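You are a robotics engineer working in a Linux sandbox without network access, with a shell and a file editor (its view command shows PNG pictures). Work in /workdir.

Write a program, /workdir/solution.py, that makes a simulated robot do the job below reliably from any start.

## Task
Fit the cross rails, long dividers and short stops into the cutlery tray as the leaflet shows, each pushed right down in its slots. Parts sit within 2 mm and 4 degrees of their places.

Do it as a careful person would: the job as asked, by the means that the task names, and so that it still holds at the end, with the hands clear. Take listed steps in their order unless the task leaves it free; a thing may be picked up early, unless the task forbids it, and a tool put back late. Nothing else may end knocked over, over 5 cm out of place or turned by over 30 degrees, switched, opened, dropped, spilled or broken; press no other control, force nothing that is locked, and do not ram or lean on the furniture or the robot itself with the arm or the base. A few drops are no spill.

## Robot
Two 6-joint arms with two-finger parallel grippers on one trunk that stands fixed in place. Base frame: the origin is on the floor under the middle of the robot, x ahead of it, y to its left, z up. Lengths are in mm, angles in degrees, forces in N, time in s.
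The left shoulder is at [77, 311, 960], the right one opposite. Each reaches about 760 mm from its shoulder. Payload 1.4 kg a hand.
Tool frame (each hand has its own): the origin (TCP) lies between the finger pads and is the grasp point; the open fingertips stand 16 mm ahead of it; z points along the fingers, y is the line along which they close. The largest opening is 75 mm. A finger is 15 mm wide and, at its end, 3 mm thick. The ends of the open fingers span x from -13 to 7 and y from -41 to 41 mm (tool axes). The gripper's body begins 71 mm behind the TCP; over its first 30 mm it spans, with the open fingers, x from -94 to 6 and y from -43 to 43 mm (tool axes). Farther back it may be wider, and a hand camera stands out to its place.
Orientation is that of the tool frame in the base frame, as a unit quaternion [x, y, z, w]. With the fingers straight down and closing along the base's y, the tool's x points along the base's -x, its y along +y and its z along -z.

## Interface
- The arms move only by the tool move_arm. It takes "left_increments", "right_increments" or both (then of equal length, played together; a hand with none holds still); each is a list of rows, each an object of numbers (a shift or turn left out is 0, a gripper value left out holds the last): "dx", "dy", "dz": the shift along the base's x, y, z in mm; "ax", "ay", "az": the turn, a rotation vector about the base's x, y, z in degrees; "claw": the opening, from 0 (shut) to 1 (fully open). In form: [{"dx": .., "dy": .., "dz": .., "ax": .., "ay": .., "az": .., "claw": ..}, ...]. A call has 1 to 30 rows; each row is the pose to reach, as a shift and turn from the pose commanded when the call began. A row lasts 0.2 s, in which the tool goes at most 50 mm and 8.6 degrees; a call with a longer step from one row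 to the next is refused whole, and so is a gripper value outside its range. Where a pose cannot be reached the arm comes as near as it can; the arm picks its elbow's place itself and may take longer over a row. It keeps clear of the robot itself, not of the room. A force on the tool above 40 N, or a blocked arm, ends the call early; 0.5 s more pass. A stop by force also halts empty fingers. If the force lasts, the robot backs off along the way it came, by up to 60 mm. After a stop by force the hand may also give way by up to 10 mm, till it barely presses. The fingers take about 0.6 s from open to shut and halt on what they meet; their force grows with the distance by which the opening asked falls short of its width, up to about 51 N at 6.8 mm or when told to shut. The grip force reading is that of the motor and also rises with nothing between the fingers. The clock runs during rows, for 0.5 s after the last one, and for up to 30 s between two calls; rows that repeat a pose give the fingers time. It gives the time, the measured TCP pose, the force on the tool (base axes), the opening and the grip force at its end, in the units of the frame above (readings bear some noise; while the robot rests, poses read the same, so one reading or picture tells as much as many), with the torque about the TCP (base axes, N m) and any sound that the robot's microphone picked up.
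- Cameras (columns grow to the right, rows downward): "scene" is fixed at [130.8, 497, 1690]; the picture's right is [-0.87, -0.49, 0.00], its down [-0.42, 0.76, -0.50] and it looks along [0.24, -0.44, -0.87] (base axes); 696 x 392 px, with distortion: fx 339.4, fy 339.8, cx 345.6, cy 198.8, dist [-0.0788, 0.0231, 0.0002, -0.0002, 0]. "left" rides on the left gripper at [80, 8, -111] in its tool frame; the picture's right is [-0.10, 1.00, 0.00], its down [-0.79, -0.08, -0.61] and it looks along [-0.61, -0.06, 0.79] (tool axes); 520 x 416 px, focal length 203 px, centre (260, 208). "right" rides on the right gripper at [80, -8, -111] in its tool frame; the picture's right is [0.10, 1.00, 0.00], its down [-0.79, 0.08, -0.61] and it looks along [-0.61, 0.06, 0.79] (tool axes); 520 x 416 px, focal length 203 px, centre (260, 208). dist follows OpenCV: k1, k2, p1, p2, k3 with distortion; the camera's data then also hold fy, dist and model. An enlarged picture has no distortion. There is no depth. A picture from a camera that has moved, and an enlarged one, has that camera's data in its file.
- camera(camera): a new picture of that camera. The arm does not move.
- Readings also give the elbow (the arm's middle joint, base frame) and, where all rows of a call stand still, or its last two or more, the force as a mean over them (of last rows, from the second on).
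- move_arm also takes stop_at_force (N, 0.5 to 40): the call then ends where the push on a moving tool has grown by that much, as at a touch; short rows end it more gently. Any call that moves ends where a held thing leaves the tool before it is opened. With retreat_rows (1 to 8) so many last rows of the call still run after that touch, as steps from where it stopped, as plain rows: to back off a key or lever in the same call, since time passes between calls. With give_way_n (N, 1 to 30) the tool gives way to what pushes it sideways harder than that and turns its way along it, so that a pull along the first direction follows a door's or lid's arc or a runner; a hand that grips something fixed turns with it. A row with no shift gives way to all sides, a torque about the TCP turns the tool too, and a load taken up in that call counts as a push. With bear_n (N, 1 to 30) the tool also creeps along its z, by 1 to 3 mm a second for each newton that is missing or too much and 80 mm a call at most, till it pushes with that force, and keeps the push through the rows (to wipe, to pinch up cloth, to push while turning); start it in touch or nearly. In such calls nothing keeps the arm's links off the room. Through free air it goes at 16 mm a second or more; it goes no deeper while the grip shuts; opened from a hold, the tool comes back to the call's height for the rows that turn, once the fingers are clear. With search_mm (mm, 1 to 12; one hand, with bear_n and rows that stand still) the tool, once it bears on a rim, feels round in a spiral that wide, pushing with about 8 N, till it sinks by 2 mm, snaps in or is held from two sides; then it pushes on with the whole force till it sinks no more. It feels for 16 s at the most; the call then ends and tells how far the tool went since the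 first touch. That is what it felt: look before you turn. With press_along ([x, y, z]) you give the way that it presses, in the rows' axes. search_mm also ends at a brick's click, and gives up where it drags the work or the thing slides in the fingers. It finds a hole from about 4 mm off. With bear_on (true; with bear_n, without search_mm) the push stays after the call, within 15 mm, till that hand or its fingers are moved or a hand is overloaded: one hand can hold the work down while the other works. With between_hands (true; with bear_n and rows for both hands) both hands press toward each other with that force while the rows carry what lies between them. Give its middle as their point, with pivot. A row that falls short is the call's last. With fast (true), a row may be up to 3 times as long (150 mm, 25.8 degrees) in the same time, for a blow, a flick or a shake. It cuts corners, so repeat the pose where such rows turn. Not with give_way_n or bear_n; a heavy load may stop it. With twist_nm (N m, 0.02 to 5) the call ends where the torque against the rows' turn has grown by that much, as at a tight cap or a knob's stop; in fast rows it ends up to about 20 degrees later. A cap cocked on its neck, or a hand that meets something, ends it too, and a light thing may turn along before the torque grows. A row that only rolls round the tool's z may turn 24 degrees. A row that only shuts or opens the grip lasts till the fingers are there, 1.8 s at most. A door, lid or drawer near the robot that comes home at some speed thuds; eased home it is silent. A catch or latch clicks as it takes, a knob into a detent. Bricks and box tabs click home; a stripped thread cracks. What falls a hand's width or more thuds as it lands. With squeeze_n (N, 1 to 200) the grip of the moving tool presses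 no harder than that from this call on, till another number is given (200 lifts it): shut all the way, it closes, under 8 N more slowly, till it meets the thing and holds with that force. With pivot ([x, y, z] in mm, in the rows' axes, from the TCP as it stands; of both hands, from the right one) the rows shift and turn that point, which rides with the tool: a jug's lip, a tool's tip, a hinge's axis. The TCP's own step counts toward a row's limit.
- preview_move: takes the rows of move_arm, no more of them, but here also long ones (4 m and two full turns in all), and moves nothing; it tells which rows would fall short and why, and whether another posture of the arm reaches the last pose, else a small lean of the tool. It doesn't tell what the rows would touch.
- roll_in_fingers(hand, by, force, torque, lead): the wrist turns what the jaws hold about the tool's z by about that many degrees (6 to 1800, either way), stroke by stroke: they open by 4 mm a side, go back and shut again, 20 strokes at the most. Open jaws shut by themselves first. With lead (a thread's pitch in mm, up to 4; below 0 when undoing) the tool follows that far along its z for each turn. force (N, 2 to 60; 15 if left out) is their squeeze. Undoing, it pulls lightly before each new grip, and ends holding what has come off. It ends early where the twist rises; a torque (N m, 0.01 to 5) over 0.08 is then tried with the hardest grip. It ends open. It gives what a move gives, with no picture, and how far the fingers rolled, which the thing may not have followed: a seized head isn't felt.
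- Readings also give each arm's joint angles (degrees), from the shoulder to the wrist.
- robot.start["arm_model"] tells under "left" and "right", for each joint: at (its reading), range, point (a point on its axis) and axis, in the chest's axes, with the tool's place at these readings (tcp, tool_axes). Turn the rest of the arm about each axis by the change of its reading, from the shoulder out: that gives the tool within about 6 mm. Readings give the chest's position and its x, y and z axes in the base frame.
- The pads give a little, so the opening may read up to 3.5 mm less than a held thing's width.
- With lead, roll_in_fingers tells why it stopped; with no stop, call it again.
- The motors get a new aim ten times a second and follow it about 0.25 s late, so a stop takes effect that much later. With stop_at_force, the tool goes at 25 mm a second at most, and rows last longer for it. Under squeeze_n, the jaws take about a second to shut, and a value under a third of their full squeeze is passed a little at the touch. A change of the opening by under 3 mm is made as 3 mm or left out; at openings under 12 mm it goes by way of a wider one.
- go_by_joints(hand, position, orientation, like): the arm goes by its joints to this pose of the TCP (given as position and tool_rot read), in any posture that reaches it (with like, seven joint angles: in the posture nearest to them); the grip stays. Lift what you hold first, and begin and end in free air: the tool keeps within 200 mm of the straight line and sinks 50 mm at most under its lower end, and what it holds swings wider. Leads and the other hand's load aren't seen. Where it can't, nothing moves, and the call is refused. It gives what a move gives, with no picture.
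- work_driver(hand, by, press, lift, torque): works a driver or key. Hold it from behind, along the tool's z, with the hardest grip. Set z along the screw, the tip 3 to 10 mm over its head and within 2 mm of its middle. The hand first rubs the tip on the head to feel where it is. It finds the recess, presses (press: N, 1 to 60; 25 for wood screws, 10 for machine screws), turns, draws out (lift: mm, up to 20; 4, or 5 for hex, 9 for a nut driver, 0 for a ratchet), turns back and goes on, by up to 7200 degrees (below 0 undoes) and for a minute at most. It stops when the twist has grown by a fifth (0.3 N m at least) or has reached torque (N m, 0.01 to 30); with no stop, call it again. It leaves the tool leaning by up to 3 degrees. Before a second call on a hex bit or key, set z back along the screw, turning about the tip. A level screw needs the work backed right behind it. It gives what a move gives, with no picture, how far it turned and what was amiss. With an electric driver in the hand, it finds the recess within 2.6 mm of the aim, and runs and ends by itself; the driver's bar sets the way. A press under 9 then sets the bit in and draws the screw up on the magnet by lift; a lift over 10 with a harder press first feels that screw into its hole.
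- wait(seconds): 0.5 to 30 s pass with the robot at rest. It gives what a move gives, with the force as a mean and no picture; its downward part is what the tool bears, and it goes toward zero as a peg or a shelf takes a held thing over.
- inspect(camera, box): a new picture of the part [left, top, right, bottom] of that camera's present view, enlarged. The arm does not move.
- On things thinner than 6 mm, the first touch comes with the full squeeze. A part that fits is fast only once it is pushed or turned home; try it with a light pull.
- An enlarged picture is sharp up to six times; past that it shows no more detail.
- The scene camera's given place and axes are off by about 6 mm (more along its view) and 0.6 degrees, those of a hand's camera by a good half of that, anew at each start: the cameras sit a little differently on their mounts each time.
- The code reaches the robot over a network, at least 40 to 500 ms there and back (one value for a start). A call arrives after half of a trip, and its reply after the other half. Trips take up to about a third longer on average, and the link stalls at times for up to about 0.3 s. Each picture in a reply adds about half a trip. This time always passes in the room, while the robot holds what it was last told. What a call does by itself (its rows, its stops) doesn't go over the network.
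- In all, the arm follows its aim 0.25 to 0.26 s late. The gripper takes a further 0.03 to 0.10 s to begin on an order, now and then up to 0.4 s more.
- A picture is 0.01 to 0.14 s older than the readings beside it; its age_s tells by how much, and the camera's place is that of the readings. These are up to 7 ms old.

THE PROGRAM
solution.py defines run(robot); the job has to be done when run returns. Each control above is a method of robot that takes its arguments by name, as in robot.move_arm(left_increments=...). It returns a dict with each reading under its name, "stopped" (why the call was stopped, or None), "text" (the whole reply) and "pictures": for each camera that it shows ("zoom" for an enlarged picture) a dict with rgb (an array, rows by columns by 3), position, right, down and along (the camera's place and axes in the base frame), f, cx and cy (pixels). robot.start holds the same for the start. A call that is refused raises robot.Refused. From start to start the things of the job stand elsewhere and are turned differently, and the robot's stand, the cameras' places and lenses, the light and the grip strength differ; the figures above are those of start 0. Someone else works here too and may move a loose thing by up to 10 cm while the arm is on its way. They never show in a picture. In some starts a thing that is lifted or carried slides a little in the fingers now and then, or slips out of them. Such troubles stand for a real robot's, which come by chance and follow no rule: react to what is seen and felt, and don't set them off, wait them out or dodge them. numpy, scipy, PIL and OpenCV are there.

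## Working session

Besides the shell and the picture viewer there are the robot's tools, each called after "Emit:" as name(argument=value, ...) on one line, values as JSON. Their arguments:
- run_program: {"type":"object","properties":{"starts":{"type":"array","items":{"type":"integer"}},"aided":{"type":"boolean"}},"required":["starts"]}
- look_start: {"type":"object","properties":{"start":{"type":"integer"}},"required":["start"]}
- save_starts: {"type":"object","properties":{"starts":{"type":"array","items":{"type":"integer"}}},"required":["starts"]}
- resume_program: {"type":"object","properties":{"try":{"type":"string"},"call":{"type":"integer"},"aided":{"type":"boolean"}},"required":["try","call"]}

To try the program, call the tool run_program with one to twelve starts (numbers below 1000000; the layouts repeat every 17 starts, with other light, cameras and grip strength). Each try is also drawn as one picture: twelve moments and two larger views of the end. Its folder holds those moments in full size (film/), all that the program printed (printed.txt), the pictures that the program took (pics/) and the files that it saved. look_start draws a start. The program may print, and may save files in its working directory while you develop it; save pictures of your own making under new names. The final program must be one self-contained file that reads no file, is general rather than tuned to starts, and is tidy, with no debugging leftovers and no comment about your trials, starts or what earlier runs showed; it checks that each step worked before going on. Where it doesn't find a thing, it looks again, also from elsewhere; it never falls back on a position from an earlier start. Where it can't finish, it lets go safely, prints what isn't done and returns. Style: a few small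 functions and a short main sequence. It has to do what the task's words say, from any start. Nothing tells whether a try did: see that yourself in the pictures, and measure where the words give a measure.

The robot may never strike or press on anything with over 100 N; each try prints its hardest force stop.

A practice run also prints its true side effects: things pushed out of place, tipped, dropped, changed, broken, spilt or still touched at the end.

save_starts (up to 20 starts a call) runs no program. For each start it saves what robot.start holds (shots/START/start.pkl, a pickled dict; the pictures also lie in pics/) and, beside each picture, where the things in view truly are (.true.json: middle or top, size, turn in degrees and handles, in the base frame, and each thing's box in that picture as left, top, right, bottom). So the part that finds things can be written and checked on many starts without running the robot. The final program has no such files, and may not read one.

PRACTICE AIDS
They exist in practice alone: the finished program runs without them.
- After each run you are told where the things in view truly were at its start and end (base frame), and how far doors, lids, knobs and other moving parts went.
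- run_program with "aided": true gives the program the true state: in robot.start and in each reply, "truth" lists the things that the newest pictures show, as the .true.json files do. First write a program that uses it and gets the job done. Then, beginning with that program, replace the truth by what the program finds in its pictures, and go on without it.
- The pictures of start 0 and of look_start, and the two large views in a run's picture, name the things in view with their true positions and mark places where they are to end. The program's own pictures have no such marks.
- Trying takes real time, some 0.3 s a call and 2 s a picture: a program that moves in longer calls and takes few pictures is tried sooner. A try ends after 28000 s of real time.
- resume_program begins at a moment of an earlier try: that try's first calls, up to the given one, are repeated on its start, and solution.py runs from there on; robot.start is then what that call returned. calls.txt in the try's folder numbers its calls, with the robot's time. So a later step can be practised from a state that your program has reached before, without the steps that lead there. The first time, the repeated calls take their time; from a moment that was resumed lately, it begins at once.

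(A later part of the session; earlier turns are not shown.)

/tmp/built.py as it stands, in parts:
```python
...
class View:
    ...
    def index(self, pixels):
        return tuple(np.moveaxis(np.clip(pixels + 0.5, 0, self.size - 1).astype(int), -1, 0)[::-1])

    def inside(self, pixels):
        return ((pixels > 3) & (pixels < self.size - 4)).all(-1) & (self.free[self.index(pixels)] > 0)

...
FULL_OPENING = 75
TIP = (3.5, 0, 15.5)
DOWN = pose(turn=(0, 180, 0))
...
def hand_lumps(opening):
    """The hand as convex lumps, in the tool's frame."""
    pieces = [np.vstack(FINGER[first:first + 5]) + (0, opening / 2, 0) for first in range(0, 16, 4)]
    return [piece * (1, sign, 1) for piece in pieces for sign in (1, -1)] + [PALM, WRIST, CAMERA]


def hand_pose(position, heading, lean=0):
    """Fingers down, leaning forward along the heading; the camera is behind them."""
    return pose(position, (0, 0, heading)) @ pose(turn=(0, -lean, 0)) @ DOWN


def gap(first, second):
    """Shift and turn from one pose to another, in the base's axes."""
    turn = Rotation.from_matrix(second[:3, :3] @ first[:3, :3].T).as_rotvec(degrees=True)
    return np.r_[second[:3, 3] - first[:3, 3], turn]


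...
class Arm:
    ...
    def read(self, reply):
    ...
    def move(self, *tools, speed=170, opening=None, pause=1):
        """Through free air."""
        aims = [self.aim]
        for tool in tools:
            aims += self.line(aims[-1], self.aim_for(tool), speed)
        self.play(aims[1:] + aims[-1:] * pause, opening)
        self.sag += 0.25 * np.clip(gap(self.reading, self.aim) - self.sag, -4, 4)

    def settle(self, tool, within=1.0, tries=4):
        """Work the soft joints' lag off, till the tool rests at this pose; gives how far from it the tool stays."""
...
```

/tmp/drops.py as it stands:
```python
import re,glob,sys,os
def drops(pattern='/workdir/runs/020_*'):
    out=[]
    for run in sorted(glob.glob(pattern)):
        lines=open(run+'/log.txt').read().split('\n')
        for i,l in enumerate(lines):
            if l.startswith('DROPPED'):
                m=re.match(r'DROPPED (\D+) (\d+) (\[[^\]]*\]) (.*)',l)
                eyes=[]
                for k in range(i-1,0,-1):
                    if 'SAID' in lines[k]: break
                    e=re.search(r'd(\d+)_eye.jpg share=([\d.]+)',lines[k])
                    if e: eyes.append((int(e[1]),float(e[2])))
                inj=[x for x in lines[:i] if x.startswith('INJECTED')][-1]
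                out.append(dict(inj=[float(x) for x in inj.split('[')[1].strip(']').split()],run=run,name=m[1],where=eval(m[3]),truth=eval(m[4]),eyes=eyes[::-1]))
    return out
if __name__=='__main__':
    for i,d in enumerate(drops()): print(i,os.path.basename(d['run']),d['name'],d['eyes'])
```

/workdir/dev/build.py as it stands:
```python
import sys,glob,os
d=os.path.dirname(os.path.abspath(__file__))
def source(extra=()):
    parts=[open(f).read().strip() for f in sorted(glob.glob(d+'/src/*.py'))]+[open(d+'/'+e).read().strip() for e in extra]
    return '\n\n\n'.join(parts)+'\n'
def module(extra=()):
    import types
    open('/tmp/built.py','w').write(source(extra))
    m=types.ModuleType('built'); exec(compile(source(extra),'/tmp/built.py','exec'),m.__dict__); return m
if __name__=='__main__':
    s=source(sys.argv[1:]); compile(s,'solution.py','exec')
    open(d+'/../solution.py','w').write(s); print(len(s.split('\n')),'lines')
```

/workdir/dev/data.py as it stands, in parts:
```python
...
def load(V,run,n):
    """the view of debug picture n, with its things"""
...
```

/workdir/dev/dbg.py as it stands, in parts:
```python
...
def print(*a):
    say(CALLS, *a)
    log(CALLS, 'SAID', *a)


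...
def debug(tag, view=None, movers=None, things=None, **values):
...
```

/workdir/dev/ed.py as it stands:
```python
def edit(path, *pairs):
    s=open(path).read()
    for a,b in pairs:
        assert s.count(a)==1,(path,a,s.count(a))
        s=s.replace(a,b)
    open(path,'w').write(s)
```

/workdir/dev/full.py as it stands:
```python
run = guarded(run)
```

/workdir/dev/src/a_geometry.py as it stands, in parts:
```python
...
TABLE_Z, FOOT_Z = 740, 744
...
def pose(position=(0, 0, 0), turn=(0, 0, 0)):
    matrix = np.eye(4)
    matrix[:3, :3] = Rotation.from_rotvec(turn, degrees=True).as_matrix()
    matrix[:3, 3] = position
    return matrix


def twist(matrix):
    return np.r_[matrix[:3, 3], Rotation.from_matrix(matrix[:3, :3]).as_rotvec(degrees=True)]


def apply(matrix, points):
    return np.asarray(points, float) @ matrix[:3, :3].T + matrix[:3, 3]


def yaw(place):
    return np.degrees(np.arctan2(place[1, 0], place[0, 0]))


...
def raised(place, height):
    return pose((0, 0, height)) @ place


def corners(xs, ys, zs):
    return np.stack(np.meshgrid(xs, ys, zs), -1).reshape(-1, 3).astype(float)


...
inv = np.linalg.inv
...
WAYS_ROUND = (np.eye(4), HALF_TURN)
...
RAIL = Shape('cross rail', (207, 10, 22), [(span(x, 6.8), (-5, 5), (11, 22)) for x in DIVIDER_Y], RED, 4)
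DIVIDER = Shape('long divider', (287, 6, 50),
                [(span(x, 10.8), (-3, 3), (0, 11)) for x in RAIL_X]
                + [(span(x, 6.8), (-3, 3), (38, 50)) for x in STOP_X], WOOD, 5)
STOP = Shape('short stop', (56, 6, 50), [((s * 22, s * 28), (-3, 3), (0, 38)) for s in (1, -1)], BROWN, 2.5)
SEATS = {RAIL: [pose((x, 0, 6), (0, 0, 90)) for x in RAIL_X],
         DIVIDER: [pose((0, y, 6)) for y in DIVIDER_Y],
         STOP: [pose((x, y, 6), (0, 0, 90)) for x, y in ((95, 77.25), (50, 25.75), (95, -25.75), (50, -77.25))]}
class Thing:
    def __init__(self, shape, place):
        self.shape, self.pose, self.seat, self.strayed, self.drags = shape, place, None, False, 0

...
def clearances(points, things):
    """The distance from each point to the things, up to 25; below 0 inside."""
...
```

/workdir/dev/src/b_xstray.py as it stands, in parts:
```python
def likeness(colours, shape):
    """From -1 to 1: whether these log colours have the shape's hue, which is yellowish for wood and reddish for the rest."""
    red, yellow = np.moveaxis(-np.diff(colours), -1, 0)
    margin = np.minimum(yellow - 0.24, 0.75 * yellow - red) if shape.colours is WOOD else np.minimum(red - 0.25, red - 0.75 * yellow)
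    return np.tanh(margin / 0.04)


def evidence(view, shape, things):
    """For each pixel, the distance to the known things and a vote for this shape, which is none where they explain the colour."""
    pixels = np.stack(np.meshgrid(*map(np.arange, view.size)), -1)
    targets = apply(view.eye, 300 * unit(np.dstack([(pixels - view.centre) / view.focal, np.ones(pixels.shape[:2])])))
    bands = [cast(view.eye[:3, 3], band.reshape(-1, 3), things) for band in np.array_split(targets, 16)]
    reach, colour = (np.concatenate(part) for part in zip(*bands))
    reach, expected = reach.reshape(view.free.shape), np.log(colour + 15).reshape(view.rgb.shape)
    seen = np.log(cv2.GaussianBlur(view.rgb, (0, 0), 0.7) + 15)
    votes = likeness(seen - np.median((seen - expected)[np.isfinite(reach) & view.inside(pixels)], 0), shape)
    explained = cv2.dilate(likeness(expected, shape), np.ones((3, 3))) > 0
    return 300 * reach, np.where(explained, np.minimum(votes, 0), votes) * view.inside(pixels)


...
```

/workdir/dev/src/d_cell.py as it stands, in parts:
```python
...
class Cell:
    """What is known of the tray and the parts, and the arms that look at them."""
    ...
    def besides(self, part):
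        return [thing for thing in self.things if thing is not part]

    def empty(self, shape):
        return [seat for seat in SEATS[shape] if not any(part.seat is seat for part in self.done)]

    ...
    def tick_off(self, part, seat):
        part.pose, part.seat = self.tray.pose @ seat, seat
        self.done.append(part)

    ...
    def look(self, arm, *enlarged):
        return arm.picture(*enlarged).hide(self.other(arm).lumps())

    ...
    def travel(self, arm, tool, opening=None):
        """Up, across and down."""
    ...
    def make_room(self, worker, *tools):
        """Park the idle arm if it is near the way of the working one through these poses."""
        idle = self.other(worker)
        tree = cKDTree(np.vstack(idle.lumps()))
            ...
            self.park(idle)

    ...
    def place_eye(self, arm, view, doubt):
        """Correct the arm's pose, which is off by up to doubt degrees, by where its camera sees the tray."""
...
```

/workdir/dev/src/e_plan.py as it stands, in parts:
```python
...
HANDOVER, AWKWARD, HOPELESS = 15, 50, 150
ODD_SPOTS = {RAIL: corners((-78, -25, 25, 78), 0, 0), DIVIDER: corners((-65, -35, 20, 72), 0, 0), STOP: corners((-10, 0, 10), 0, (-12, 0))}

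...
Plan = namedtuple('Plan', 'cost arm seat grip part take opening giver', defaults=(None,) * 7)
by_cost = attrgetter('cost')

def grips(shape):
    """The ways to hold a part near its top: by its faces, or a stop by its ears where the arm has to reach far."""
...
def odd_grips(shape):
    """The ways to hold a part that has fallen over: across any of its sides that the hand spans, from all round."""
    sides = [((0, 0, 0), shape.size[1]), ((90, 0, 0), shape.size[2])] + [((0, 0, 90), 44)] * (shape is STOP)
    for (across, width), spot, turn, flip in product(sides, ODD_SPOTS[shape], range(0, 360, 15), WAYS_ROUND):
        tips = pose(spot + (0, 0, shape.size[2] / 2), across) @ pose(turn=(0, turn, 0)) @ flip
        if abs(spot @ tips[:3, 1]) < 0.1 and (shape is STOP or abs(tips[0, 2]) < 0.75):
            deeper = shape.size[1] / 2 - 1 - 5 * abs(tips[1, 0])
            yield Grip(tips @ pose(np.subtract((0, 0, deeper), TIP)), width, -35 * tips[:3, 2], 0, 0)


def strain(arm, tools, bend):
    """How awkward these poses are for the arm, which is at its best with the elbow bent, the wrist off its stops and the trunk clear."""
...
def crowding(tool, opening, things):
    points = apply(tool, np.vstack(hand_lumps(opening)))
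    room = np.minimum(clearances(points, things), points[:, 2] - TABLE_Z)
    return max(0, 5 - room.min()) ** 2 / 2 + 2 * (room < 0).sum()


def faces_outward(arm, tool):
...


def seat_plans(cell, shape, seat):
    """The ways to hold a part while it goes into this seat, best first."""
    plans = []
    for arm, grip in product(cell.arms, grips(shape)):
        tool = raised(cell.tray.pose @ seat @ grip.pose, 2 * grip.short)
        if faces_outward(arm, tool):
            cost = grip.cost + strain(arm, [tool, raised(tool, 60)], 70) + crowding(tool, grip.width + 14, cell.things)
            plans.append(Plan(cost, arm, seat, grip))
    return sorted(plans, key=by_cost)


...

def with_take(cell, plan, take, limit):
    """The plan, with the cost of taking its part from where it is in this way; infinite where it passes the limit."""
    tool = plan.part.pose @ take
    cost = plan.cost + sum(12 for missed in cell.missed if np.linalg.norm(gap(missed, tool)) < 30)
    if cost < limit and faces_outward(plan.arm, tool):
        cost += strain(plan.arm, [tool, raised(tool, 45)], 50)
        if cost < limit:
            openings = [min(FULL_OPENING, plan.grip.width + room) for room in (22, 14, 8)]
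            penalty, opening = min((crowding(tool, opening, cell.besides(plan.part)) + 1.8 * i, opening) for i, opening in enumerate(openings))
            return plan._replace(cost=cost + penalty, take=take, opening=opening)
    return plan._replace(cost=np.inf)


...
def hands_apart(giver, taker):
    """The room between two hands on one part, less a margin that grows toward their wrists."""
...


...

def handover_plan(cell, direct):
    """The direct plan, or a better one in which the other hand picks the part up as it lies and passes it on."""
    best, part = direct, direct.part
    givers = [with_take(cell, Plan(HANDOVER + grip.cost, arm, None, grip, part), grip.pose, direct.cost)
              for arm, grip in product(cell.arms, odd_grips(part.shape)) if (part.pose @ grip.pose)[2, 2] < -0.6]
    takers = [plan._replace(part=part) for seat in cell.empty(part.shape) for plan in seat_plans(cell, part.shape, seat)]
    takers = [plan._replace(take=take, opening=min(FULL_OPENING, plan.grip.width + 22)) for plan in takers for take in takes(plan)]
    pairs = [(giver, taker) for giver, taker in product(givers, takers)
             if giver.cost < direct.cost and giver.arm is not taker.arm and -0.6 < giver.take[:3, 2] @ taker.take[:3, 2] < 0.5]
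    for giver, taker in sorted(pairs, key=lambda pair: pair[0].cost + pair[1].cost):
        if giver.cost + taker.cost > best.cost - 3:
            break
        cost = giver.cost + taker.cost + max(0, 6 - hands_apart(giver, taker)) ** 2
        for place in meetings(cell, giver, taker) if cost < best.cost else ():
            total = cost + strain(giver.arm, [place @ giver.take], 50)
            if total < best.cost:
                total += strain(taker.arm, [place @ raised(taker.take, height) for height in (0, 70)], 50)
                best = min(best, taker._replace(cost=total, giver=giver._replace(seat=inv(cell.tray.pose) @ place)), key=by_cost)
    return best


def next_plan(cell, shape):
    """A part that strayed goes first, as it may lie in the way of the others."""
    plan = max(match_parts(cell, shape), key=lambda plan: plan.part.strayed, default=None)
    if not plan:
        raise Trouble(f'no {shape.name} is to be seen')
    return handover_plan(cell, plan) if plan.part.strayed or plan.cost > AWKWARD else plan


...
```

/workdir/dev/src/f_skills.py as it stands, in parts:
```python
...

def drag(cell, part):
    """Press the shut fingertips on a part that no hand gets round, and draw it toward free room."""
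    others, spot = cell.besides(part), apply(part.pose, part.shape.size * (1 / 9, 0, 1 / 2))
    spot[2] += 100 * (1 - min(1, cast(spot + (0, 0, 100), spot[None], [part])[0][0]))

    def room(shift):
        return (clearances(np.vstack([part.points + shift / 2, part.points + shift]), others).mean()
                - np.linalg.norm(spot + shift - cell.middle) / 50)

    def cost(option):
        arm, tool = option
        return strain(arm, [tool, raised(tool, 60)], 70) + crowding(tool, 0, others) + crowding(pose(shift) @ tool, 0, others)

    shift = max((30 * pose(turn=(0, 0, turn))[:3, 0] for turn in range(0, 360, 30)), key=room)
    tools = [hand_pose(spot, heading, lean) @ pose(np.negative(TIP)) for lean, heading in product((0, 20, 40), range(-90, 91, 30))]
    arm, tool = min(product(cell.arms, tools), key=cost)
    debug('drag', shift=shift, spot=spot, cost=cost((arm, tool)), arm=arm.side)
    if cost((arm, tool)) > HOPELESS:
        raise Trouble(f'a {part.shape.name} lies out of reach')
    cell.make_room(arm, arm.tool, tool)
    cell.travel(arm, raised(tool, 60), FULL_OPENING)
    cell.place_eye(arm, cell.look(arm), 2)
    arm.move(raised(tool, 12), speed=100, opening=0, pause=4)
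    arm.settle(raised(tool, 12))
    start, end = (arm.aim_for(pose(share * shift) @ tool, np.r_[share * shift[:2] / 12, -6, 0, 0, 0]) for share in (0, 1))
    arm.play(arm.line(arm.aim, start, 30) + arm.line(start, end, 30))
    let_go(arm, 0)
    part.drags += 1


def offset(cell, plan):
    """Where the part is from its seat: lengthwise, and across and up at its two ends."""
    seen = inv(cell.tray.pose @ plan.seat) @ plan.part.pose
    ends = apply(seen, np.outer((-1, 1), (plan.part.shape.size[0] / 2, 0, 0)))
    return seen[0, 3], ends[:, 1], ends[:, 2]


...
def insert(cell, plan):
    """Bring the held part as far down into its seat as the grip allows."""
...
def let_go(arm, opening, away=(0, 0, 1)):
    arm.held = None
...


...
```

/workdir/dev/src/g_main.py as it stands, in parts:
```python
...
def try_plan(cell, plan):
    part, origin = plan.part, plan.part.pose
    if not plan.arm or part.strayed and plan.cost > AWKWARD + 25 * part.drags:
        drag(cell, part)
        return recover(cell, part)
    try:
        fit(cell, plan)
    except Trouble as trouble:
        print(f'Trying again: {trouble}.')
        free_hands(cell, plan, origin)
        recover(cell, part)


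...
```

View /tmp/m.png

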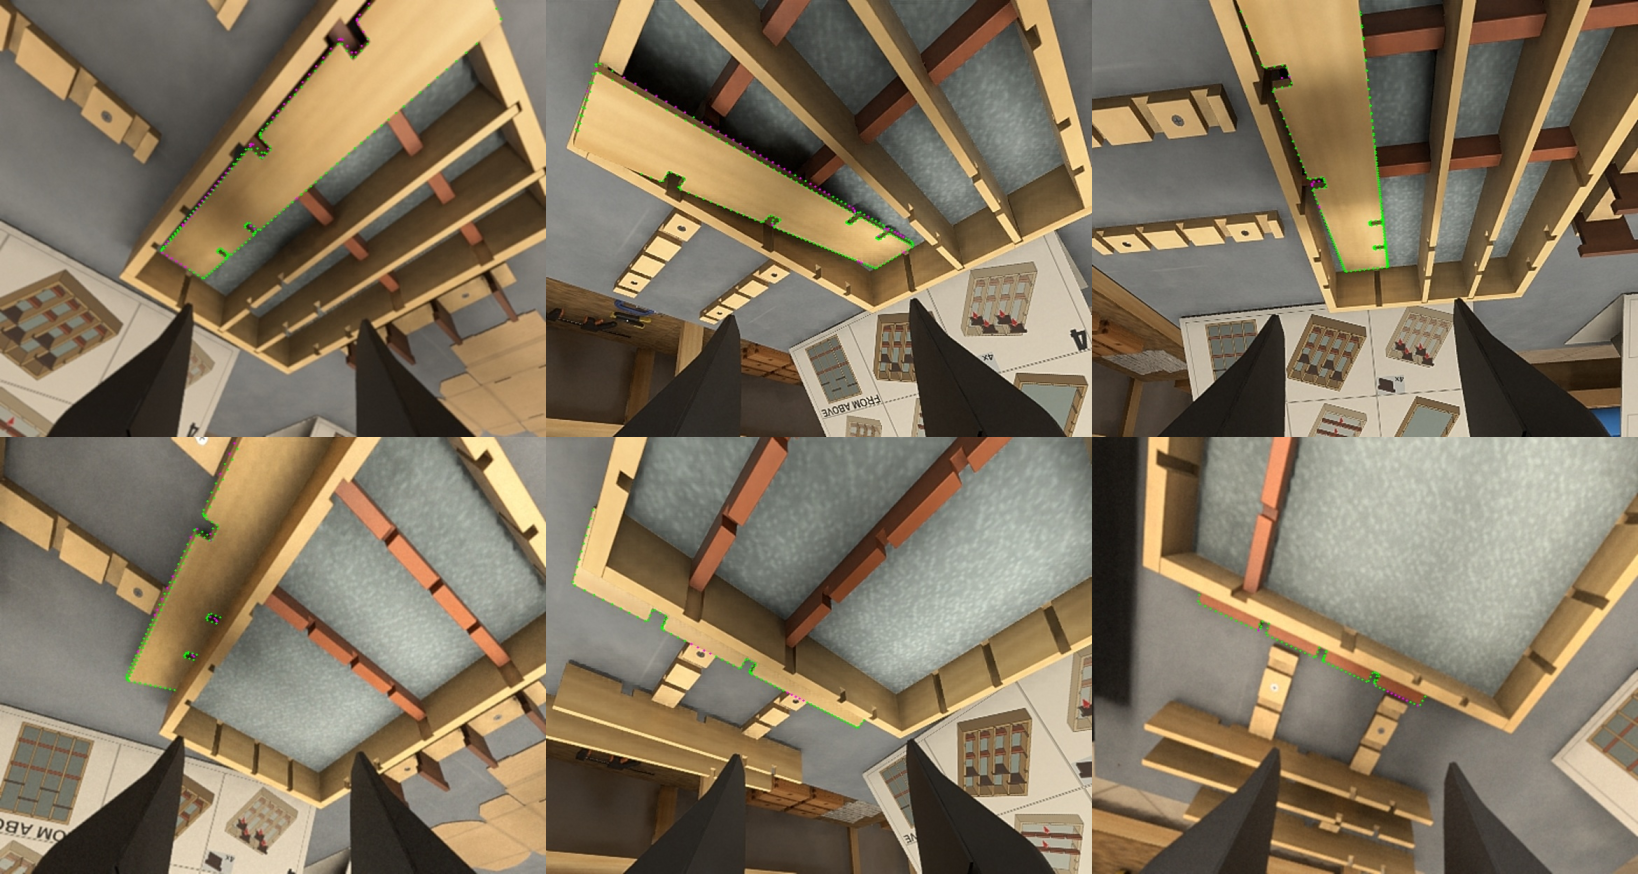

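```bash
cd /workdir; cat /tmp/slips.py; grep -l "slipped" runs/0[01]*/log.txt | while read f; do echo $f; grep -B6 "slipped" $f | grep -v "_eye\|_part" | cut -c1-200 | head -8; done; cat /tmp/t11.py
```

```text
import sys,re,numpy as np
for d in sys.argv[1:]:
    try: L=open(d+'/log.txt').read().split('\n')
    except: continue
    prev=None; k=0; out=[]
    for l in L:
        if '=====' in l: prev=None; k+=1; name=re.search(r'name=(\w+ \w+)',l); name=name.group(1)[-4:] if name else ''; n=0
        if ' shut ' in l:
            m=re.search(r'miss=\[([^\]]*)\]',l); prev=np.array(m.group(1).split(),float) if m else None
        m=re.search(r'slip=\[([^\]]*)\]',l)
        if m:
            v=np.array(m.group(1).split(),float); n+=1
            if prev is not None and (np.abs(v-prev)[[0,2]].max()>3 or abs(v[4]-prev[4])>3): out.append(f'{k}{name}#{n}:{np.round((v-prev)[[0,2,4]],0).astype(int).tolist()}')
            prev=v
        if 'left the tool' in l: out.append(f'{k}{name}#{n}:DROP')
    print(d,k,' '.join(out))
runs/019_start17/log.txt
[375] state x=0.8 y=[21.1 21.2] h=[42.6 42.8] F=[0. 0. 0.] slip=[-3.4 -0.2 -1.8  0.1  0.7 -0. ] err=[-0.1  0.2  0.7  0. ]
[375] work offset=[ 0. 15. 20.  0.  0.  0.] push=[ 0  0 -1  0  0  0] shake=[0 0 0]
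[376] NOTE stopped in row 6 (left hand): the held thing left the tool; the commanded pose is now the measured one ['stopped in row 6 (left hand): the held thing left the tool; the commanded pose is no
[376] SAID Trying again: a short stop slipped out of the fingers.
runs/019_start3/log.txt
[37] shut miss=[-0.   0.1 -0.9 -0.1 -0.1 -0. ] w=9.0
[40] NOTE stopped in row 8 (right hand): the held thing left the tool; the commanded pose is now the measured one ['stopped in row 8 (right hand): the held thing left the tool; the commanded pose is n
[40] post tool=[365.3  64.1 938.9] heading=-60.0 joints=[ 33.2   3.7 118.7  16.2  73.6 -20.1] cost=3.59 options=31
[41] SAID Trying again: a cross rail slipped out of the fingers.
--
[104] seek share=0.51 moved=[ 2.1 -0.6  0.4  0.4  0.3 -0.3]
[105] state x=-1.71 y=[-2.5 -0.7] h=[15.9 15.9] F=[ 2.8  2.5 -4.3] slip=[  3.9   0.3   8.3  -0.  -14.5   0.1] err=[ -2.2   0.9 -31.2  10. ]
[106] NOTE stopped in row 11 (right hand): the held thing left the tool; the commanded pose is now the measured one ['stopped in row 11 (right hand): the held thing left the tool; the commanded pose i
import sys,time,pickle; sys.path[:0]=['/tmp','/workdir/dev']
import numpy as np,cv2,build,data,os
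from drops import drops
os.chdir('/tmp')
V=build.module(['dbg.py'])
V.debug=lambda tag,*a,**k: None
D=drops()
S={s.name:s for s in (V.RAIL,V.DIVIDER,V.STOP)}
class R: pass
for i in map(int,sys.argv[1:]) if sys.argv[1:] else range(len(D)):
    d=D[i]; shape=S[d['name']]
    ns=[n for n,s in d['eyes'] if s>0.68]
    if len(ns)<2: continue
    L=[data.load(V,d['run'],n) for n in ns]
    views,things=[l[0] for l in L],L[-1][1]
    r=R(); r.start=pickle.load(open('/workdir/shots/%s/start.pkl'%d['run'].split('start')[1],'rb'))
    cell=V.Cell(r); cell.tray=things[0]
    for t in things[1:]:
        seats=[s for s in V.SEATS[t.shape] if np.linalg.norm((cell.tray.pose@s-t.pose)[:3,3])<3]
        if seats: cell.tick_off(t,seats[0])
        else: cell.loose.append(t)
    t=time.time()
    part=V.Thing(shape,things[0].pose@V.pose(d['inj'][:3],d['inj'][3:])); part.strayed=True
    f='/tmp/stray%d.pkl'%i
    if os.path.exists(f):
        ok,part.pose=pickle.load(open(f,'rb'))
        if ok: cell.loose.append(part)
    else:
        ok=V.find_stray(cell,part,views,35); pickle.dump((ok,part.pose),open(f,'wb'))
    tt=d['truth'][0]; T=V.pose((*tt[0][:2],740),(0,0,tt[1]+90))@V.inv(things[0].pose)@part.pose
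    c=V.apply(T,(0,0,shape.size[2]/2))
    tr=min([t for t in d['truth'][1:]],key=lambda t:np.linalg.norm(t[0]-c))
    print(i,d['name'],ok,'err',np.round(c-tr[0],1),'tilt',round(np.degrees(np.arccos(T[2,2]))),'true',tr[2],'t %.1f'%(time.time()-t),end=' | ')
    if not ok: print(); continue
    t=time.time()
    direct=max(V.match_parts(cell,shape),key=lambda p:p.part.strayed)
    p=V.handover_plan(cell,direct)
    print('direct %.0f best %.0f'%(direct.cost,p.cost),p.arm and p.arm.side,p.grip and p.grip.width,end=' ')
    if p.giver:
        g=p.giver; tool=part.pose@g.take
        print('giver %.0f w %.0f open %.0f down %.0f apart %.0f angle %.0f'%(g.cost,g.grip.width,g.opening,np.degrees(np.arccos(-tool[2,2])),V.hands_apart(g,p),np.degrees(np.arccos(g.take[:3,2]@p.take[:3,2]))),end=' ')
    print('t %.1f'%(time.time()-t),flush=True)
```

```bash
cd /workdir/dev; cat > /tmp/e1.py <<'EOF'
import sys,re; sys.path.insert(0,'/workdir/dev')
from ed import edit
edit('src/b_xstray.py',
("""    votes = likeness(seen - np.median((seen - expected)[np.isfinite(reach) & view.inside(pixels)], 0), shape)
""","""    known = np.isfinite(reach) & view.inside(pixels)
    votes = likeness(seen - np.median((seen - expected)[known if known.mean() > 0.02 else view.inside(pixels)], 0), shape)
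"""))
edit('src/a_geometry.py',("self.strayed, self.drags = shape","self.strayed, self.shoves = shape"))
edit('src/e_plan.py',
("ODD_SPOTS = {RAIL: corners((-78, -25, 25, 78), 0, 0), DIVIDER: corners((-65, -35, 20, 72), 0, 0), STOP: corners((-10, 0, 10), 0, (-12, 0))}",
"""ODD_SPOTS = {RAIL: corners((-93, -70, -25, 25, 70, 93), 0, 0),
             DIVIDER: corners((-130, -65, -35, 20, 72, 130), 0, 0),
             STOP: corners((-10, 0, 10), 0, (-12, 0))}"""),
("width, -35 * tips[:3, 2], 0, 0)","width, -35 * tips[:3, 2], 0, (spot[0] / 50) ** 2)"),
("""def with_take(cell, plan, take, limit):""","""def distrust(cell, tool):
    return sum(12 for missed in cell.missed if np.linalg.norm(gap(missed, tool)) < 30)


def with_take(cell, plan, take, limit):"""),
("plan.cost + sum(12 for missed in cell.missed if np.linalg.norm(gap(missed, tool)) < 30)","plan.cost + distrust(cell, tool)"),
("""def handover_plan(cell, direct):""","""def odd_takes(cell, part, limit):
    \"\"\"The plans under this cost for picking the part up as it lies.\"\"\"
    plans = [with_take(cell, Plan(HANDOVER + grip.cost, arm, None, grip, part), grip.pose, limit)
             for arm, grip in product(cell.arms, odd_grips(part.shape)) if (part.pose @ grip.pose)[2, 2] < -0.6]
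    return [plan for plan in plans if plan.cost < limit]


def handover_plan(cell, direct):"""),
("""    givers = [with_take(cell, Plan(HANDOVER + grip.cost, arm, None, grip, part), grip.pose, direct.cost)
              for arm, grip in product(cell.arms, odd_grips(part.shape)) if (part.pose @ grip.pose)[2, 2] < -0.6]
""",""),
("""product(givers, takers)
             if giver.cost < direct.cost and giver.arm""","""product(odd_takes(cell, part, direct.cost), takers)
             if giver.arm"""),
("""def next_plan(cell, shape):""","""def shoves(cell, part):
    \"\"\"The ways to push a part lengthwise with the shut fingertips, costed also by how well it can be taken afterwards.\"\"\"
    place, others, (length, _, height) = part.pose, cell.besides(part), part.shape.size
    for sign, distance in product((1, -1), (45, 85)):
        shift = pose(sign * distance * place[:3, 0] * (1, 1, 0))
        part.pose = shift @ place
        blocked = clearances(np.linspace(apply(place, part.shape.points), part.points, 5).reshape(-1, 3), others).min() < -5
        after = min([plan.cost for plan in odd_takes(cell, part, HOPELESS)] + [HOPELESS]) + 40 * blocked + distance / 20
        part.pose = place
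        spots = apply(place, corners(-sign * (length / 2 + 10), 0, np.array((0.2, 0.5, 0.8)) * height)) - (0, 0, 1.5)
        for arm, spot, heading, lean in product(cell.arms, spots, range(-90, 91, 30), (0, 20, 40)):
            tool = hand_pose(np.maximum(spot, (0, -np.inf, TABLE_Z + 1.5)), heading, lean) @ pose(np.negative(TIP))
            cost = after + distrust(cell, tool) + crowding(tool, 0, cell.things) + crowding(shift @ tool, 0, others)
            if cost < HOPELESS and faces_outward(arm, tool):
                yield Shove(cost + strain(arm, [raised(tool, 60), tool, shift @ tool], 50), arm, tool, shift)


def next_plan(cell, shape):"""),
("by_cost = ","Shove = namedtuple('Shove', 'cost arm tool shift')\nby_cost = "))
s=open('src/f_skills.py').read()
a,b=s.index('def drag(cell, part):'),s.index('def offset(cell, plan):')
s=s[:a]+'''def shove(cell, part):
    """Push a part that no hand gets round to where one does."""
    options = [option for option in shoves(cell, part) if option.cost < HOPELESS]
    part.shoves += 1
    if not options:
        return
    cost, arm, tool, shift = min(options, key=by_cost)
    debug('shove', shift=shift[:3, 3], spot=apply(inv(cell.tray.pose) @ tool, TIP), cost=cost, arm=arm.side, heading=yaw(tool @ DOWN), lean=np.degrees(np.arccos(-tool[2, 2])))
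    cell.missed.append(tool)
    cell.make_room(arm, arm.tool, tool)
    cell.travel(arm, raised(tool, 70), FULL_OPENING)
    cell.place_eye(arm, cell.look(arm), 2)
    arm.grip(0)
    arm.move(raised(tool, 20), tool, speed=60)
    arm.settle(tool)
    arm.move(shift @ tool, speed=40)
    arm.settle(shift @ tool, 4, 2)
    let_go(arm, 0)
    part.pose = shift @ part.pose


'''+s[b:]
open('src/f_skills.py','w').write(s)
edit('src/g_main.py',("25 * part.drags:\n        drag(cell, part)","25 * part.shoves:\n        shove(cell, part)"))
EOF
python3 /tmp/e1.py; cat data.py; cat > /tmp/t13.py <<'EOF'
import sys,time,pickle; sys.path[:0]=['/tmp','/workdir/dev']
import numpy as np,cv2,build,data,os
os.chdir('/tmp')
V=build.module(['dbg.py'])
V.debug=lambda tag,*a,**k: None
class R: pass
for run,n in [a.split(':') for a in sys.argv[1:]]:
    D=pickle.load(open('/workdir/runs/%s/dump.pkl'%run,'rb'))[int(n)]
    S={s.name:s for s in (V.TRAY,V.RAIL,V.DIVIDER,V.STOP)}
    things=[V.Thing(S[k],p) for k,p in D['things']]
    r=R(); r.start=pickle.load(open('/workdir/shots/%s/start.pkl'%run.split('start')[1],'rb'))
    cell=V.Cell(r); cell.tray=things[0]
    for t in things[1:]:
        seats=[s for s in V.SEATS[t.shape] if np.linalg.norm((cell.tray.pose@s-t.pose)[:3,3])<3]
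        if seats: cell.tick_off(t,seats[0])
        else: cell.loose.append(t)
    part=things[D['movers'][0]]; part.strayed=True
    def show():
        t=time.time()
        p=V.next_plan(cell,part.shape)
        print(run,part.shape.name,np.round(V.twist(V.inv(cell.tray.pose)@part.pose)),'best %.0f'%p.cost,p.arm and p.arm.side,end=' ')
        if p.giver:
            g=p.giver; tool=part.pose@g.take
            print('giver %.0f w %.0f at %s open %.0f down %.0f apart %.0f'%(g.cost,g.grip.width,np.round(V.apply(g.take,V.TIP)),g.opening,np.degrees(np.arccos(-tool[2,2])),V.hands_apart(g,p)),end=' ')
        print('t %.1f'%(time.time()-t),flush=True)
    show()
    t=time.time()
    o=sorted(V.shoves(cell,part),key=V.by_cost)
    for s in o[:3]: print('   shove %.0f'%s.cost,s.arm.side,np.round(s.shift[:3,3]),np.round(V.apply(V.inv(cell.tray.pose)@s.tool,V.TIP)),round(V.yaw(s.tool@V.DOWN)),round(np.degrees(np.arccos(-s.tool[2,2]))))
    print('   t %.1f'%(time.time()-t))
    if o:
        part.pose=o[0].shift@part.pose; show()
EOF
python3 /tmp/t13.py 022_start5:183 022_start9:122 022_start8:604
```

```text
import pickle,glob,json,re,numpy as np,cv2
def pics(run):
    return sorted(glob.glob(run+'/pics/*.png'))
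def load(V,run,n):
    """the view of debug picture n, with its things"""
    D=load.cache.get(run) or load.cache.setdefault(run,pickle.load(open(run+'/dump.pkl','rb')))
    d=D[n]
    calls=[int(l.split()[0]) for l in open(run+'/calls.txt') if l.split()[-1] in('camera','inspect')]
    f=pics(run)[calls.index(d['call'])+len(pics(run))-len(calls)]
    j=json.load(open(f[:-4]+'.json'))
    rgb=cv2.imread(f)[:,:,::-1]
    v=V.View(dict(rgb=rgb,f=j['f'],cx=j['cx'],cy=j['cy']),d['eye'])
    v.free=np.unpackbits(d['free'])[:v.free.size].reshape(v.free.shape).copy()
    S={s.name:s for s in (V.TRAY,V.RAIL,V.DIVIDER,V.STOP)}
    things=[V.Thing(S[n],p) for n,p in d['things']]
    return v,things,[things[i] for i in d['movers']]
load.cache={}
022_start5 long divider [ -10. -156.   23. -115.    0.    0.] best 147 left giver 144 w 50 at [72. -0. 25.] open 64 down 38 apart 5 t 1.8
   shove 117 right [-45.  -1.   0.] [ 143. -147.   17.] 30 20
   shove 117 right [-45.  -1.   0.] [ 143. -147.   17.] -30 40
   shove 118 left [85.  2. -0.] [-164. -147.   17.] -90 20
   t 5.0
022_start5 long divider [ -55. -156.   23. -115.    0.    0.] best 133 left giver 133 w 50 at [-130.    1.   25.] open 58 down 29 apart 27 t 3.2
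022_start9 cross rail [ -25. -112.    5.   90.   -1.   -1.] best 150 None t 1.0
   shove 59 right [85. -3.  0.] [-139. -121.    3.] -90 0
   shove 60 right [85. -3.  0.] [-139. -128.    3.] -90 0
   shove 64 right [85. -3.  0.] [-139. -115.    3.] -90 0
   t 4.9
022_start9 cross rail [  60. -114.    5.   90.   -1.   -1.] best 54 left giver 49 w 22 at [92. -3. 11.] open 44 down 15 apart 5 t 1.0
022_start8 long divider [ -7. -93.  35. -90.   7.  10.] best 95 left giver 29 w 50 at [-130.   -0.   25.] open 72 down 20 apart 31 t 1.0
   shove 31 left [44.  1. -0.] [-158.  -89.   61.] -90 0
   shove 31 left [44.  1. -0.] [-158.  -89.   61.] -90 20
   shove 31 left [44.  1. -0.] [-158.  -89.   61.] -90 40
   t 4.0
022_start8 long divider [ 37. -92.  35. -90.   7.  10.] best 98 left giver 29 w 50 at [-131.   -1.   25.] open 72 down 35 apart 41 t 1.0
```

```bash
cd /workdir/dev; python3 - <<'EOF'
from ed import edit
edit('src/e_plan.py',("others).min() < -5\n","others).min() < -2.5\n"),("+ 40 * blocked","+ HOPELESS * blocked"))
EOF
cat > /tmp/t14.py <<'EOF'
import sys
args=sys.argv[1:]; sys.argv=sys.argv[:1]
exec(open('/tmp/t13.py').read())
def setup(run,n):
    D=pickle.load(open('/workdir/runs/%s/dump.pkl'%run,'rb'))[int(n)]
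    S={s.name:s for s in (V.TRAY,V.RAIL,V.DIVIDER,V.STOP)}
    things=[V.Thing(S[k],p) for k,p in D['things']]
    r=R(); r.start=pickle.load(open('/workdir/shots/%s/start.pkl'%run.split('start')[1],'rb'))
    cell=V.Cell(r); cell.tray=things[0]
    for t in things[1:]:
        seats=[s for s in V.SEATS[t.shape] if np.linalg.norm((cell.tray.pose@s-t.pose)[:3,3])<3]
        if seats: cell.tick_off(t,seats[0])
        else: cell.loose.append(t)
    part=things[D['movers'][0]]; part.strayed=True
    return cell,part
cell,part=setup(*args[0].split(':'))
part.pose=V.pose(float(args[1])*part.pose[:3,0]*(1,1,0))@part.pose
G=sorted(V.odd_takes(cell,part,400),key=V.by_cost)
for g in G[:8]:
    tool=part.pose@g.take
    pts=V.apply(tool,np.vstack(V.hand_lumps(g.opening)))
    print('%.0f'%g.cost,g.arm.side,'w',g.grip.width,np.round(V.apply(g.take,V.TIP)),'open',g.opening,'z',np.round(tool[:3,2],2),'x',np.round(tool[:3,0],2),'strain %.0f'%V.strain(g.arm,[tool,V.raised(tool,45)],50),'crowd %.0f'%V.crowding(tool,g.opening,cell.besides(part)),'table %.1f'%(pts[:,2].min()-740),'things %.1f'%V.clearances(pts,cell.besides(part)).min())
for seat in cell.empty(part.shape):
    print([(round(p.cost),p.arm.side) for p in V.seat_plans(cell,part.shape,seat)][:24])
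EOF
python3 /tmp/t14.py 022_start5:183 -45;  python3 /tmp/t14.py 022_start5:183 -85; python3 /tmp/t14.py 022_start5:183 85; python3 /tmp/t14.py 022_start8:604 0
```

```text
106 left w 50.0 [-130.    1.   25.] open 58.0 z [ 0.3 -0.4 -0.9] x [1.  0.1 0.2] strain 0 crowd 81 table -4.1 things 25.0
120 left w 50.0 [-130.   -0.   25.] open 58.0 z [ 0.5 -0.4 -0.8] x [0.9 0.2 0.5] strain 0 crowd 94 table -4.6 things 25.0
133 left w 50.0 [-130.    1.   25.] open 58.0 z [ 0.3 -0.4 -0.9] x [-1.  -0.1 -0.2] strain 25 crowd 83 table -3.1 things -3.1
133 right w 50.0 [-130.    1.   25.] open 58.0 z [ 0.3 -0.4 -0.9] x [-1.  -0.1 -0.2] strain 25 crowd 83 table -3.1 things -3.1
137 left w 50.0 [19. -1. 25.] open 64.0 z [ 0.7 -0.3 -0.6] x [-0.7 -0.3 -0.6] strain 0 crowd 120 table -4.2 things -3.0
137 right w 50.0 [19. -1. 25.] open 64.0 z [ 0.7 -0.3 -0.6] x [-0.7 -0.3 -0.6] strain 0 crowd 120 table -4.2 things -3.0
138 left w 50.0 [-130.    2.   25.] open 58.0 z [ 0.  -0.4 -0.9] x [-1. -0.  0.] strain 0 crowd 112 table -3.5 things -2.7
138 right w 50.0 [-130.    2.   25.] open 58.0 z [ 0.  -0.4 -0.9] x [-1. -0.  0.] strain 0 crowd 112 table -3.5 things -2.7
106 left w 50.0 [-130.    1.   25.] open 58.0 z [ 0.3 -0.4 -0.9] x [1.  0.1 0.2] strain 0 crowd 81 table -4.1 things 25.0
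115 left w 50.0 [-65.  -0.  25.] open 58.0 z [ 0.5 -0.4 -0.8] x [0.9 0.2 0.5] strain 0 crowd 95 table -4.7 things 7.0
120 left w 50.0 [-130.   -0.   25.] open 58.0 z [ 0.5 -0.4 -0.8] x [0.9 0.2 0.5] strain 0 crowd 94 table -4.6 things 25.0
130 left w 50.0 [-130.    1.   25.] open 58.0 z [-0.2 -0.4 -0.9] x [-1.   0.1  0.2] strain 0 crowd 105 table -4.1 things -3.3
130 right w 50.0 [-130.    1.   25.] open 58.0 z [-0.2 -0.4 -0.9] x [-1.   0.1  0.2] strain 0 crowd 105 table -4.1 things -3.3
140 left w 50.0 [71. -1. 25.] open 64.0 z [ 0.7 -0.3 -0.6] x [-0.7 -0.3 -0.6] strain 0 crowd 121 table -4.2 things -3.0
140 right w 50.0 [71. -1. 25.] open 64.0 z [ 0.7 -0.3 -0.6] x [-0.7 -0.3 -0.6] strain 0 crowd 121 table -4.2 things -3.0
149 left w 50.0 [130.  -0.  25.] open 64.0 z [ 0.5 -0.4 -0.8] x [-0.9 -0.2 -0.5] strain 0 crowd 125 table -4.3 things -3.0
113 right w 50.0 [129.  -1.  25.] open 58.0 z [ 0.7 -0.3 -0.6] x [-0.7 -0.3 -0.6] strain 0 crowd 88 table -3.0 things -4.8
139 left w 50.0 [-35.  -0.  25.] open 64.0 z [ 0.5 -0.4 -0.8] x [-0.9 -0.2 -0.5] strain 0 crowd 122 table -4.2 things -2.9
139 right w 50.0 [-35.  -0.  25.] open 64.0 z [ 0.5 -0.4 -0.8] x [-0.9 -0.2 -0.5] strain 0 crowd 122 table -4.2 things -2.9
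141 left w 50.0 [20. -0. 25.] open 64.0 z [ 0.5 -0.4 -0.8] x [-0.9 -0.2 -0.5] strain 0 crowd 124 table -4.2 things -3.0
141 right w 50.0 [20. -0. 25.] open 64.0 z [ 0.5 -0.4 -0.8] x [-0.9 -0.2 -0.5] strain 0 crowd 124 table -4.2 things -3.0
143 left w 50.0 [-130.   -0.   25.] open 64.0 z [ 0.5 -0.4 -0.8] x [-0.9 -0.2 -0.5] strain 0 crowd 119 table -4.1 things -2.8
143 right w 50.0 [-130.   -0.   25.] open 64.0 z [ 0.5 -0.4 -0.8] x [-0.9 -0.2 -0.5] strain 0 crowd 119 table -4.1 things -2.8
147 left w 50.0 [19. -1. 25.] open 64.0 z [ 0.7 -0.3 -0.6] x [-0.7 -0.3 -0.6] strain 0 crowd 130 table -4.2 things -3.0
29 left w 50.0 [-130.   -0.   25.] open 72.0 z [ 0.3  0.  -0.9] x [-0.9 -0.  -0.3] strain 0 crowd 8 table 57.1 things 1.1
29 right w 50.0 [-130.   -0.   25.] open 72.0 z [ 0.3  0.  -0.9] x [-0.9 -0.  -0.3] strain 0 crowd 8 table 57.1 things 1.1
31 left w 50.0 [-130.    1.   25.] open 72.0 z [ 0.1  0.  -1. ] x [-1.  -0.  -0.1] strain 0 crowd 9 table 56.8 things 0.8
31 right w 50.0 [-130.    1.   25.] open 72.0 z [ 0.1  0.  -1. ] x [-1.  -0.  -0.1] strain 0 crowd 9 table 56.8 things 0.8
53 right w 50.0 [-130.    1.   25.] open 72.0 z [-0.4 -0.  -0.9] x [-0.9 -0.   0.4] strain 3 crowd 29 table 54.0 things -1.5
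57 left w 50.0 [-130.    2.   25.] open 72.0 z [-0.2 -0.  -1. ] x [-1.  -0.   0.2] strain 0 crowd 35 table 54.5 things -1.5
57 right w 50.0 [-130.    2.   25.] open 72.0 z [-0.2 -0.  -1. ] x [-1.  -0.   0.2] strain 0 crowd 35 table 54.5 things -1.5
72 left w 50.0 [-131.   -1.   25.] open 72.0 z [ 0.6  0.  -0.8] x [-0.8 -0.  -0.6] strain 43 crowd 7 table 57.1 things 1.2
[(65, 'right'), (65, 'right'), (65, 'left'), (67, 'left'), (72, 'left'), (72, 'right'), (73, 'left'), (73, 'right'), (73, 'left'), (73, 'right'), (74, 'left'), (74, 'right'), (74, 'left'), (74, 'right'), (75, 'left'), (75, 'right'), (80, 'left'), (80, 'right'), (89, 'left'), (89, 'right')]Traceback (most recent call last):
  File "/tmp/t14.py", line 24, in <module>
    print([(round(p.cost),p.arm.side) for p in V.seat_plans(cell,part.shape,seat)][:24])
            ~~~~~^^^^^^^^
OverflowError: cannot convert float infinity to integer
Traceback (most recent call last):
  File "/tmp/t14.py", line 24, in <module>
    print([(round(p.cost),p.arm.side) for p in V.seat_plans(cell,part.shape,seat)][:24])
            ~~~~~^^^^^^^^
OverflowError: cannot convert float infinity to integer
Traceback (most recent call last):
  File "/tmp/t14.py", line 24, in <module>
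    print([(round(p.cost),p.arm.side) for p in V.seat_plans(cell,part.shape,seat)][:24])
            ~~~~~^^^^^^^^
OverflowError: cannot convert float infinity to integer
```

```bash
cd /workdir/dev; python3 - <<'EOF'
from ed import edit
edit('src/e_plan.py',
("points[:, 2] - TABLE_Z)\n","points[:, 2] - TABLE_Z + 3)\n"),
("""    for (across, width), spot, turn, flip in product(sides, ODD_SPOTS[shape], range(0, 360, 15), WAYS_ROUND):""",
"""    for (across, width), spot, turn, flip, scant in product(sides, ODD_SPOTS[shape], range(0, 360, 15), WAYS_ROUND, (0, 2.5)):"""),
("shape.size[1] / 2 - 1 - 5 * abs(tips[1, 0])","shape.size[1] / 2 - 1 - 5 * abs(tips[1, 0]) - scant"),
("0, (spot[0] / 50) ** 2)","0, (spot[0] / 50) ** 2 + 4 * scant)"),
("""    plans = []
    for arm, grip in product(cell.arms, grips(shape)):""","""    plans, staying = [], cell.fitted + [part for part in cell.loose if not part.strayed]
    for arm, grip in product(cell.arms, grips(shape)):"""),
("crowding(tool, grip.width + 14, cell.things)","crowding(tool, grip.width + 14, staying)"))
EOF
python3 /tmp/t13.py 022_start5:183 022_start9:122 022_start8:604; python3 /tmp/t11.py 2>&1 | cut -c1-200
```

```text
022_start5 long divider [ -10. -156.   23. -115.    0.    0.] best 104 left giver 103 w 50 at [70. -3. 25.] open 72 down 38 apart 6 t 2.4
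   shove 53 right [-45.  -1.   0.] [ 143. -147.   17.] 30 20
   shove 54 right [-85.  -2.   0.] [ 143. -147.   17.] 30 20
   shove 54 right [-45.  -1.   0.] [ 143. -147.   17.] -30 40
   t 7.6
022_start5 long divider [ -55. -156.   23. -115.    0.    0.] best 105 left giver 101 w 50 at [18. -3. 25.] open 72 down 38 apart 5 t 6.3
022_start9 cross rail [ -25. -112.    5.   90.   -1.   -1.] best 150 None t 1.7
   shove 54 right [85. -3.  0.] [-139. -121.    3.] -90 0
   shove 54 right [85. -3.  0.] [-139. -128.    3.] -90 0
   shove 64 right [85. -3.  0.] [-139. -115.    3.] -90 0
   t 7.5
022_start9 cross rail [  60. -114.    5.   90.   -1.   -1.] best 54 left giver 49 w 22 at [92. -3. 11.] open 44 down 15 apart 5 t 1.5
022_start8 long divider [ -7. -93.  35. -90.   7.  10.] best 30 left giver 29 w 50 at [-130.   -0.   25.] open 72 down 20 apart 31 t 1.4
   t 5.2
0 cross rail True err [-0.   0.4 -0.4] tilt 1 true 0 t 0.0 | direct 0 best 0 right 10.0 t 0.4
1 long divider True err [-0.2 -0.4 -0.3] tilt 89 true 90 t 0.0 | direct 150 best 24 right 6.0 giver 17 w 50 open 72 down 37 apart 13 angle 71 t 4.4
2 short stop True err [ 2.5  1.  -6. ] tilt 76 true 62 t 0.0 | direct 150 best 68 left 6.0 giver 58 w 44 open 58 down 29 apart 4 angle 101 t 4.1
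3 short stop False err [ 0.7  2.7 32. ] tilt 1 true 4 t 0.0 | 
4 short stop False err [ 9.8  0.3 -6. ] tilt 2 true 4 t 0.0 | 
5 cross rail True err [ 0.6 -0.  -1.4] tilt 54 true 53 t 0.0 | direct 104 best 90 left 10.0 giver 90 w 22 open 30 down 45 apart 8 angle 90 t 1.5
6 long divider True err [ 0.6 -0.2  0. ] tilt 1 true 0 t 0.0 | direct 1 best 1 left 6.0 t 0.4
7 short stop True err [ 0.4  0.4 -0.8] tilt 1 true 0 t 0.0 | direct 9 best 9 left 6.0 t 2.2
8 short stop False err [ 0.  0. 42.] tilt 0 true 0 t 0.0 | 
9 short stop False err [ 44. -76.  28.] tilt 0 true 56 t 0.0 | 
10 cross rail True err [ 1.  -0.4 -4.1] tilt 157 true 155 t 0.0 | direct 150 best 86 left 10.0 giver 68 w 10 open 32 down 27 apart 16 angle 125 t 12.9
11 long divider True err [ 0.2 -0.2  0.7] tilt 88 true 90 t 0.0 | direct 150 best 21 left 6.0 giver 15 w 50 open 72 down 30 apart 13 angle 71 t 1.5
12 short stop True err [ 0.1 -0.2 -0. ] tilt 0 true 0 t 0.0 | direct 0 best 0 right 6.0 t 1.8
13 short stop True err [0.2 0.2 0.2] tilt 0 true 0 t 0.0 | direct 0 best 0 right 6.0 t 1.7
14 short stop True err [ 0.6  2.  -2. ] tilt 82 true 82 t 0.0 | direct 150 best 45 left 56.0 giver 15 w 50 open 72 down 37 apart 2 angle 124 t 5.1
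15 cross rail True err [ 1.1 -0.2 -1.2] tilt 67 true 67 t 0.0 | direct 72 best 61 left 10.0 giver 57 w 22 open 30 down 37 apart 14 angle 92 t 1.5
16 long divider True err [ 0.6 -0.1 -1. ] tilt 10 true 10 t 0.0 | direct 1 best 1 left 6.0 t 0.4
17 short stop True err [ 1.2  0.8 -1. ] tilt 1 true 0 t 0.0 | direct 9 best 9 left 6.0 t 2.2
18 short stop False err [ 4.6  3.4 31. ] tilt 2 true 0 t 0.0 | 
19 short stop True err [ 0.8 -0.5 -1.1] tilt 45 true 44 t 0.0 | direct 4 best 4 right 6.0 t 2.3
20 cross rail True err [ 0.4 -0.1 -0.9] tilt 94 true 93 t 0.0 | direct 144 best 16 right 10.0 giver 15 w 22 open 44 down 4 apart 8 angle 93 t 2.7
22 short stop True err [ 0.8  0.7 -1.5] tilt 116 true 116 t 0.0 | direct 150 best 19 right 6.0 giver 15 w 44 open 66 down 19 apart 23 angle 125 t 4.4
24 short stop False err [-17.2 -65.2  74. ] tilt 1 true 0 t 0.0 | 
25 cross rail True err [-0.1 -0.3 -0.8] tilt 89 true 90 t 0.0 | direct 150 best 17 left 10.0 giver 17 w 22 open 44 down 15 apart 13 angle 90 t 1.7
26 long divider True err [ 0.1  0.5 -0.1] tilt 0 true 0 t 0.0 | direct 0 best 0 right 6.0 t 0.4
27 short stop True err [ 0.8 -0.3 -1.2] tilt 1 true 0 t 0.0 | direct 7 best 7 left 6.0 t 2.0
28 short stop True err [ 0.5  0.1 -0.7] tilt 86 true 86 t 0.0 | direct 150 best 61 right 56.0 giver 46 w 50 open 72 down 22 apart 5 angle 79 t 4.9
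29 short stop False err [ 0.  2. 18.] tilt 0 true 44 t 0.0 | 
```

```bash
cd /workdir/dev; python3 build.py dbg.py full.py; python3 -m pyflakes ../solution.py 2>&1 | head
```

```text
1741 lines
python3.13: No module named pyflakes
```

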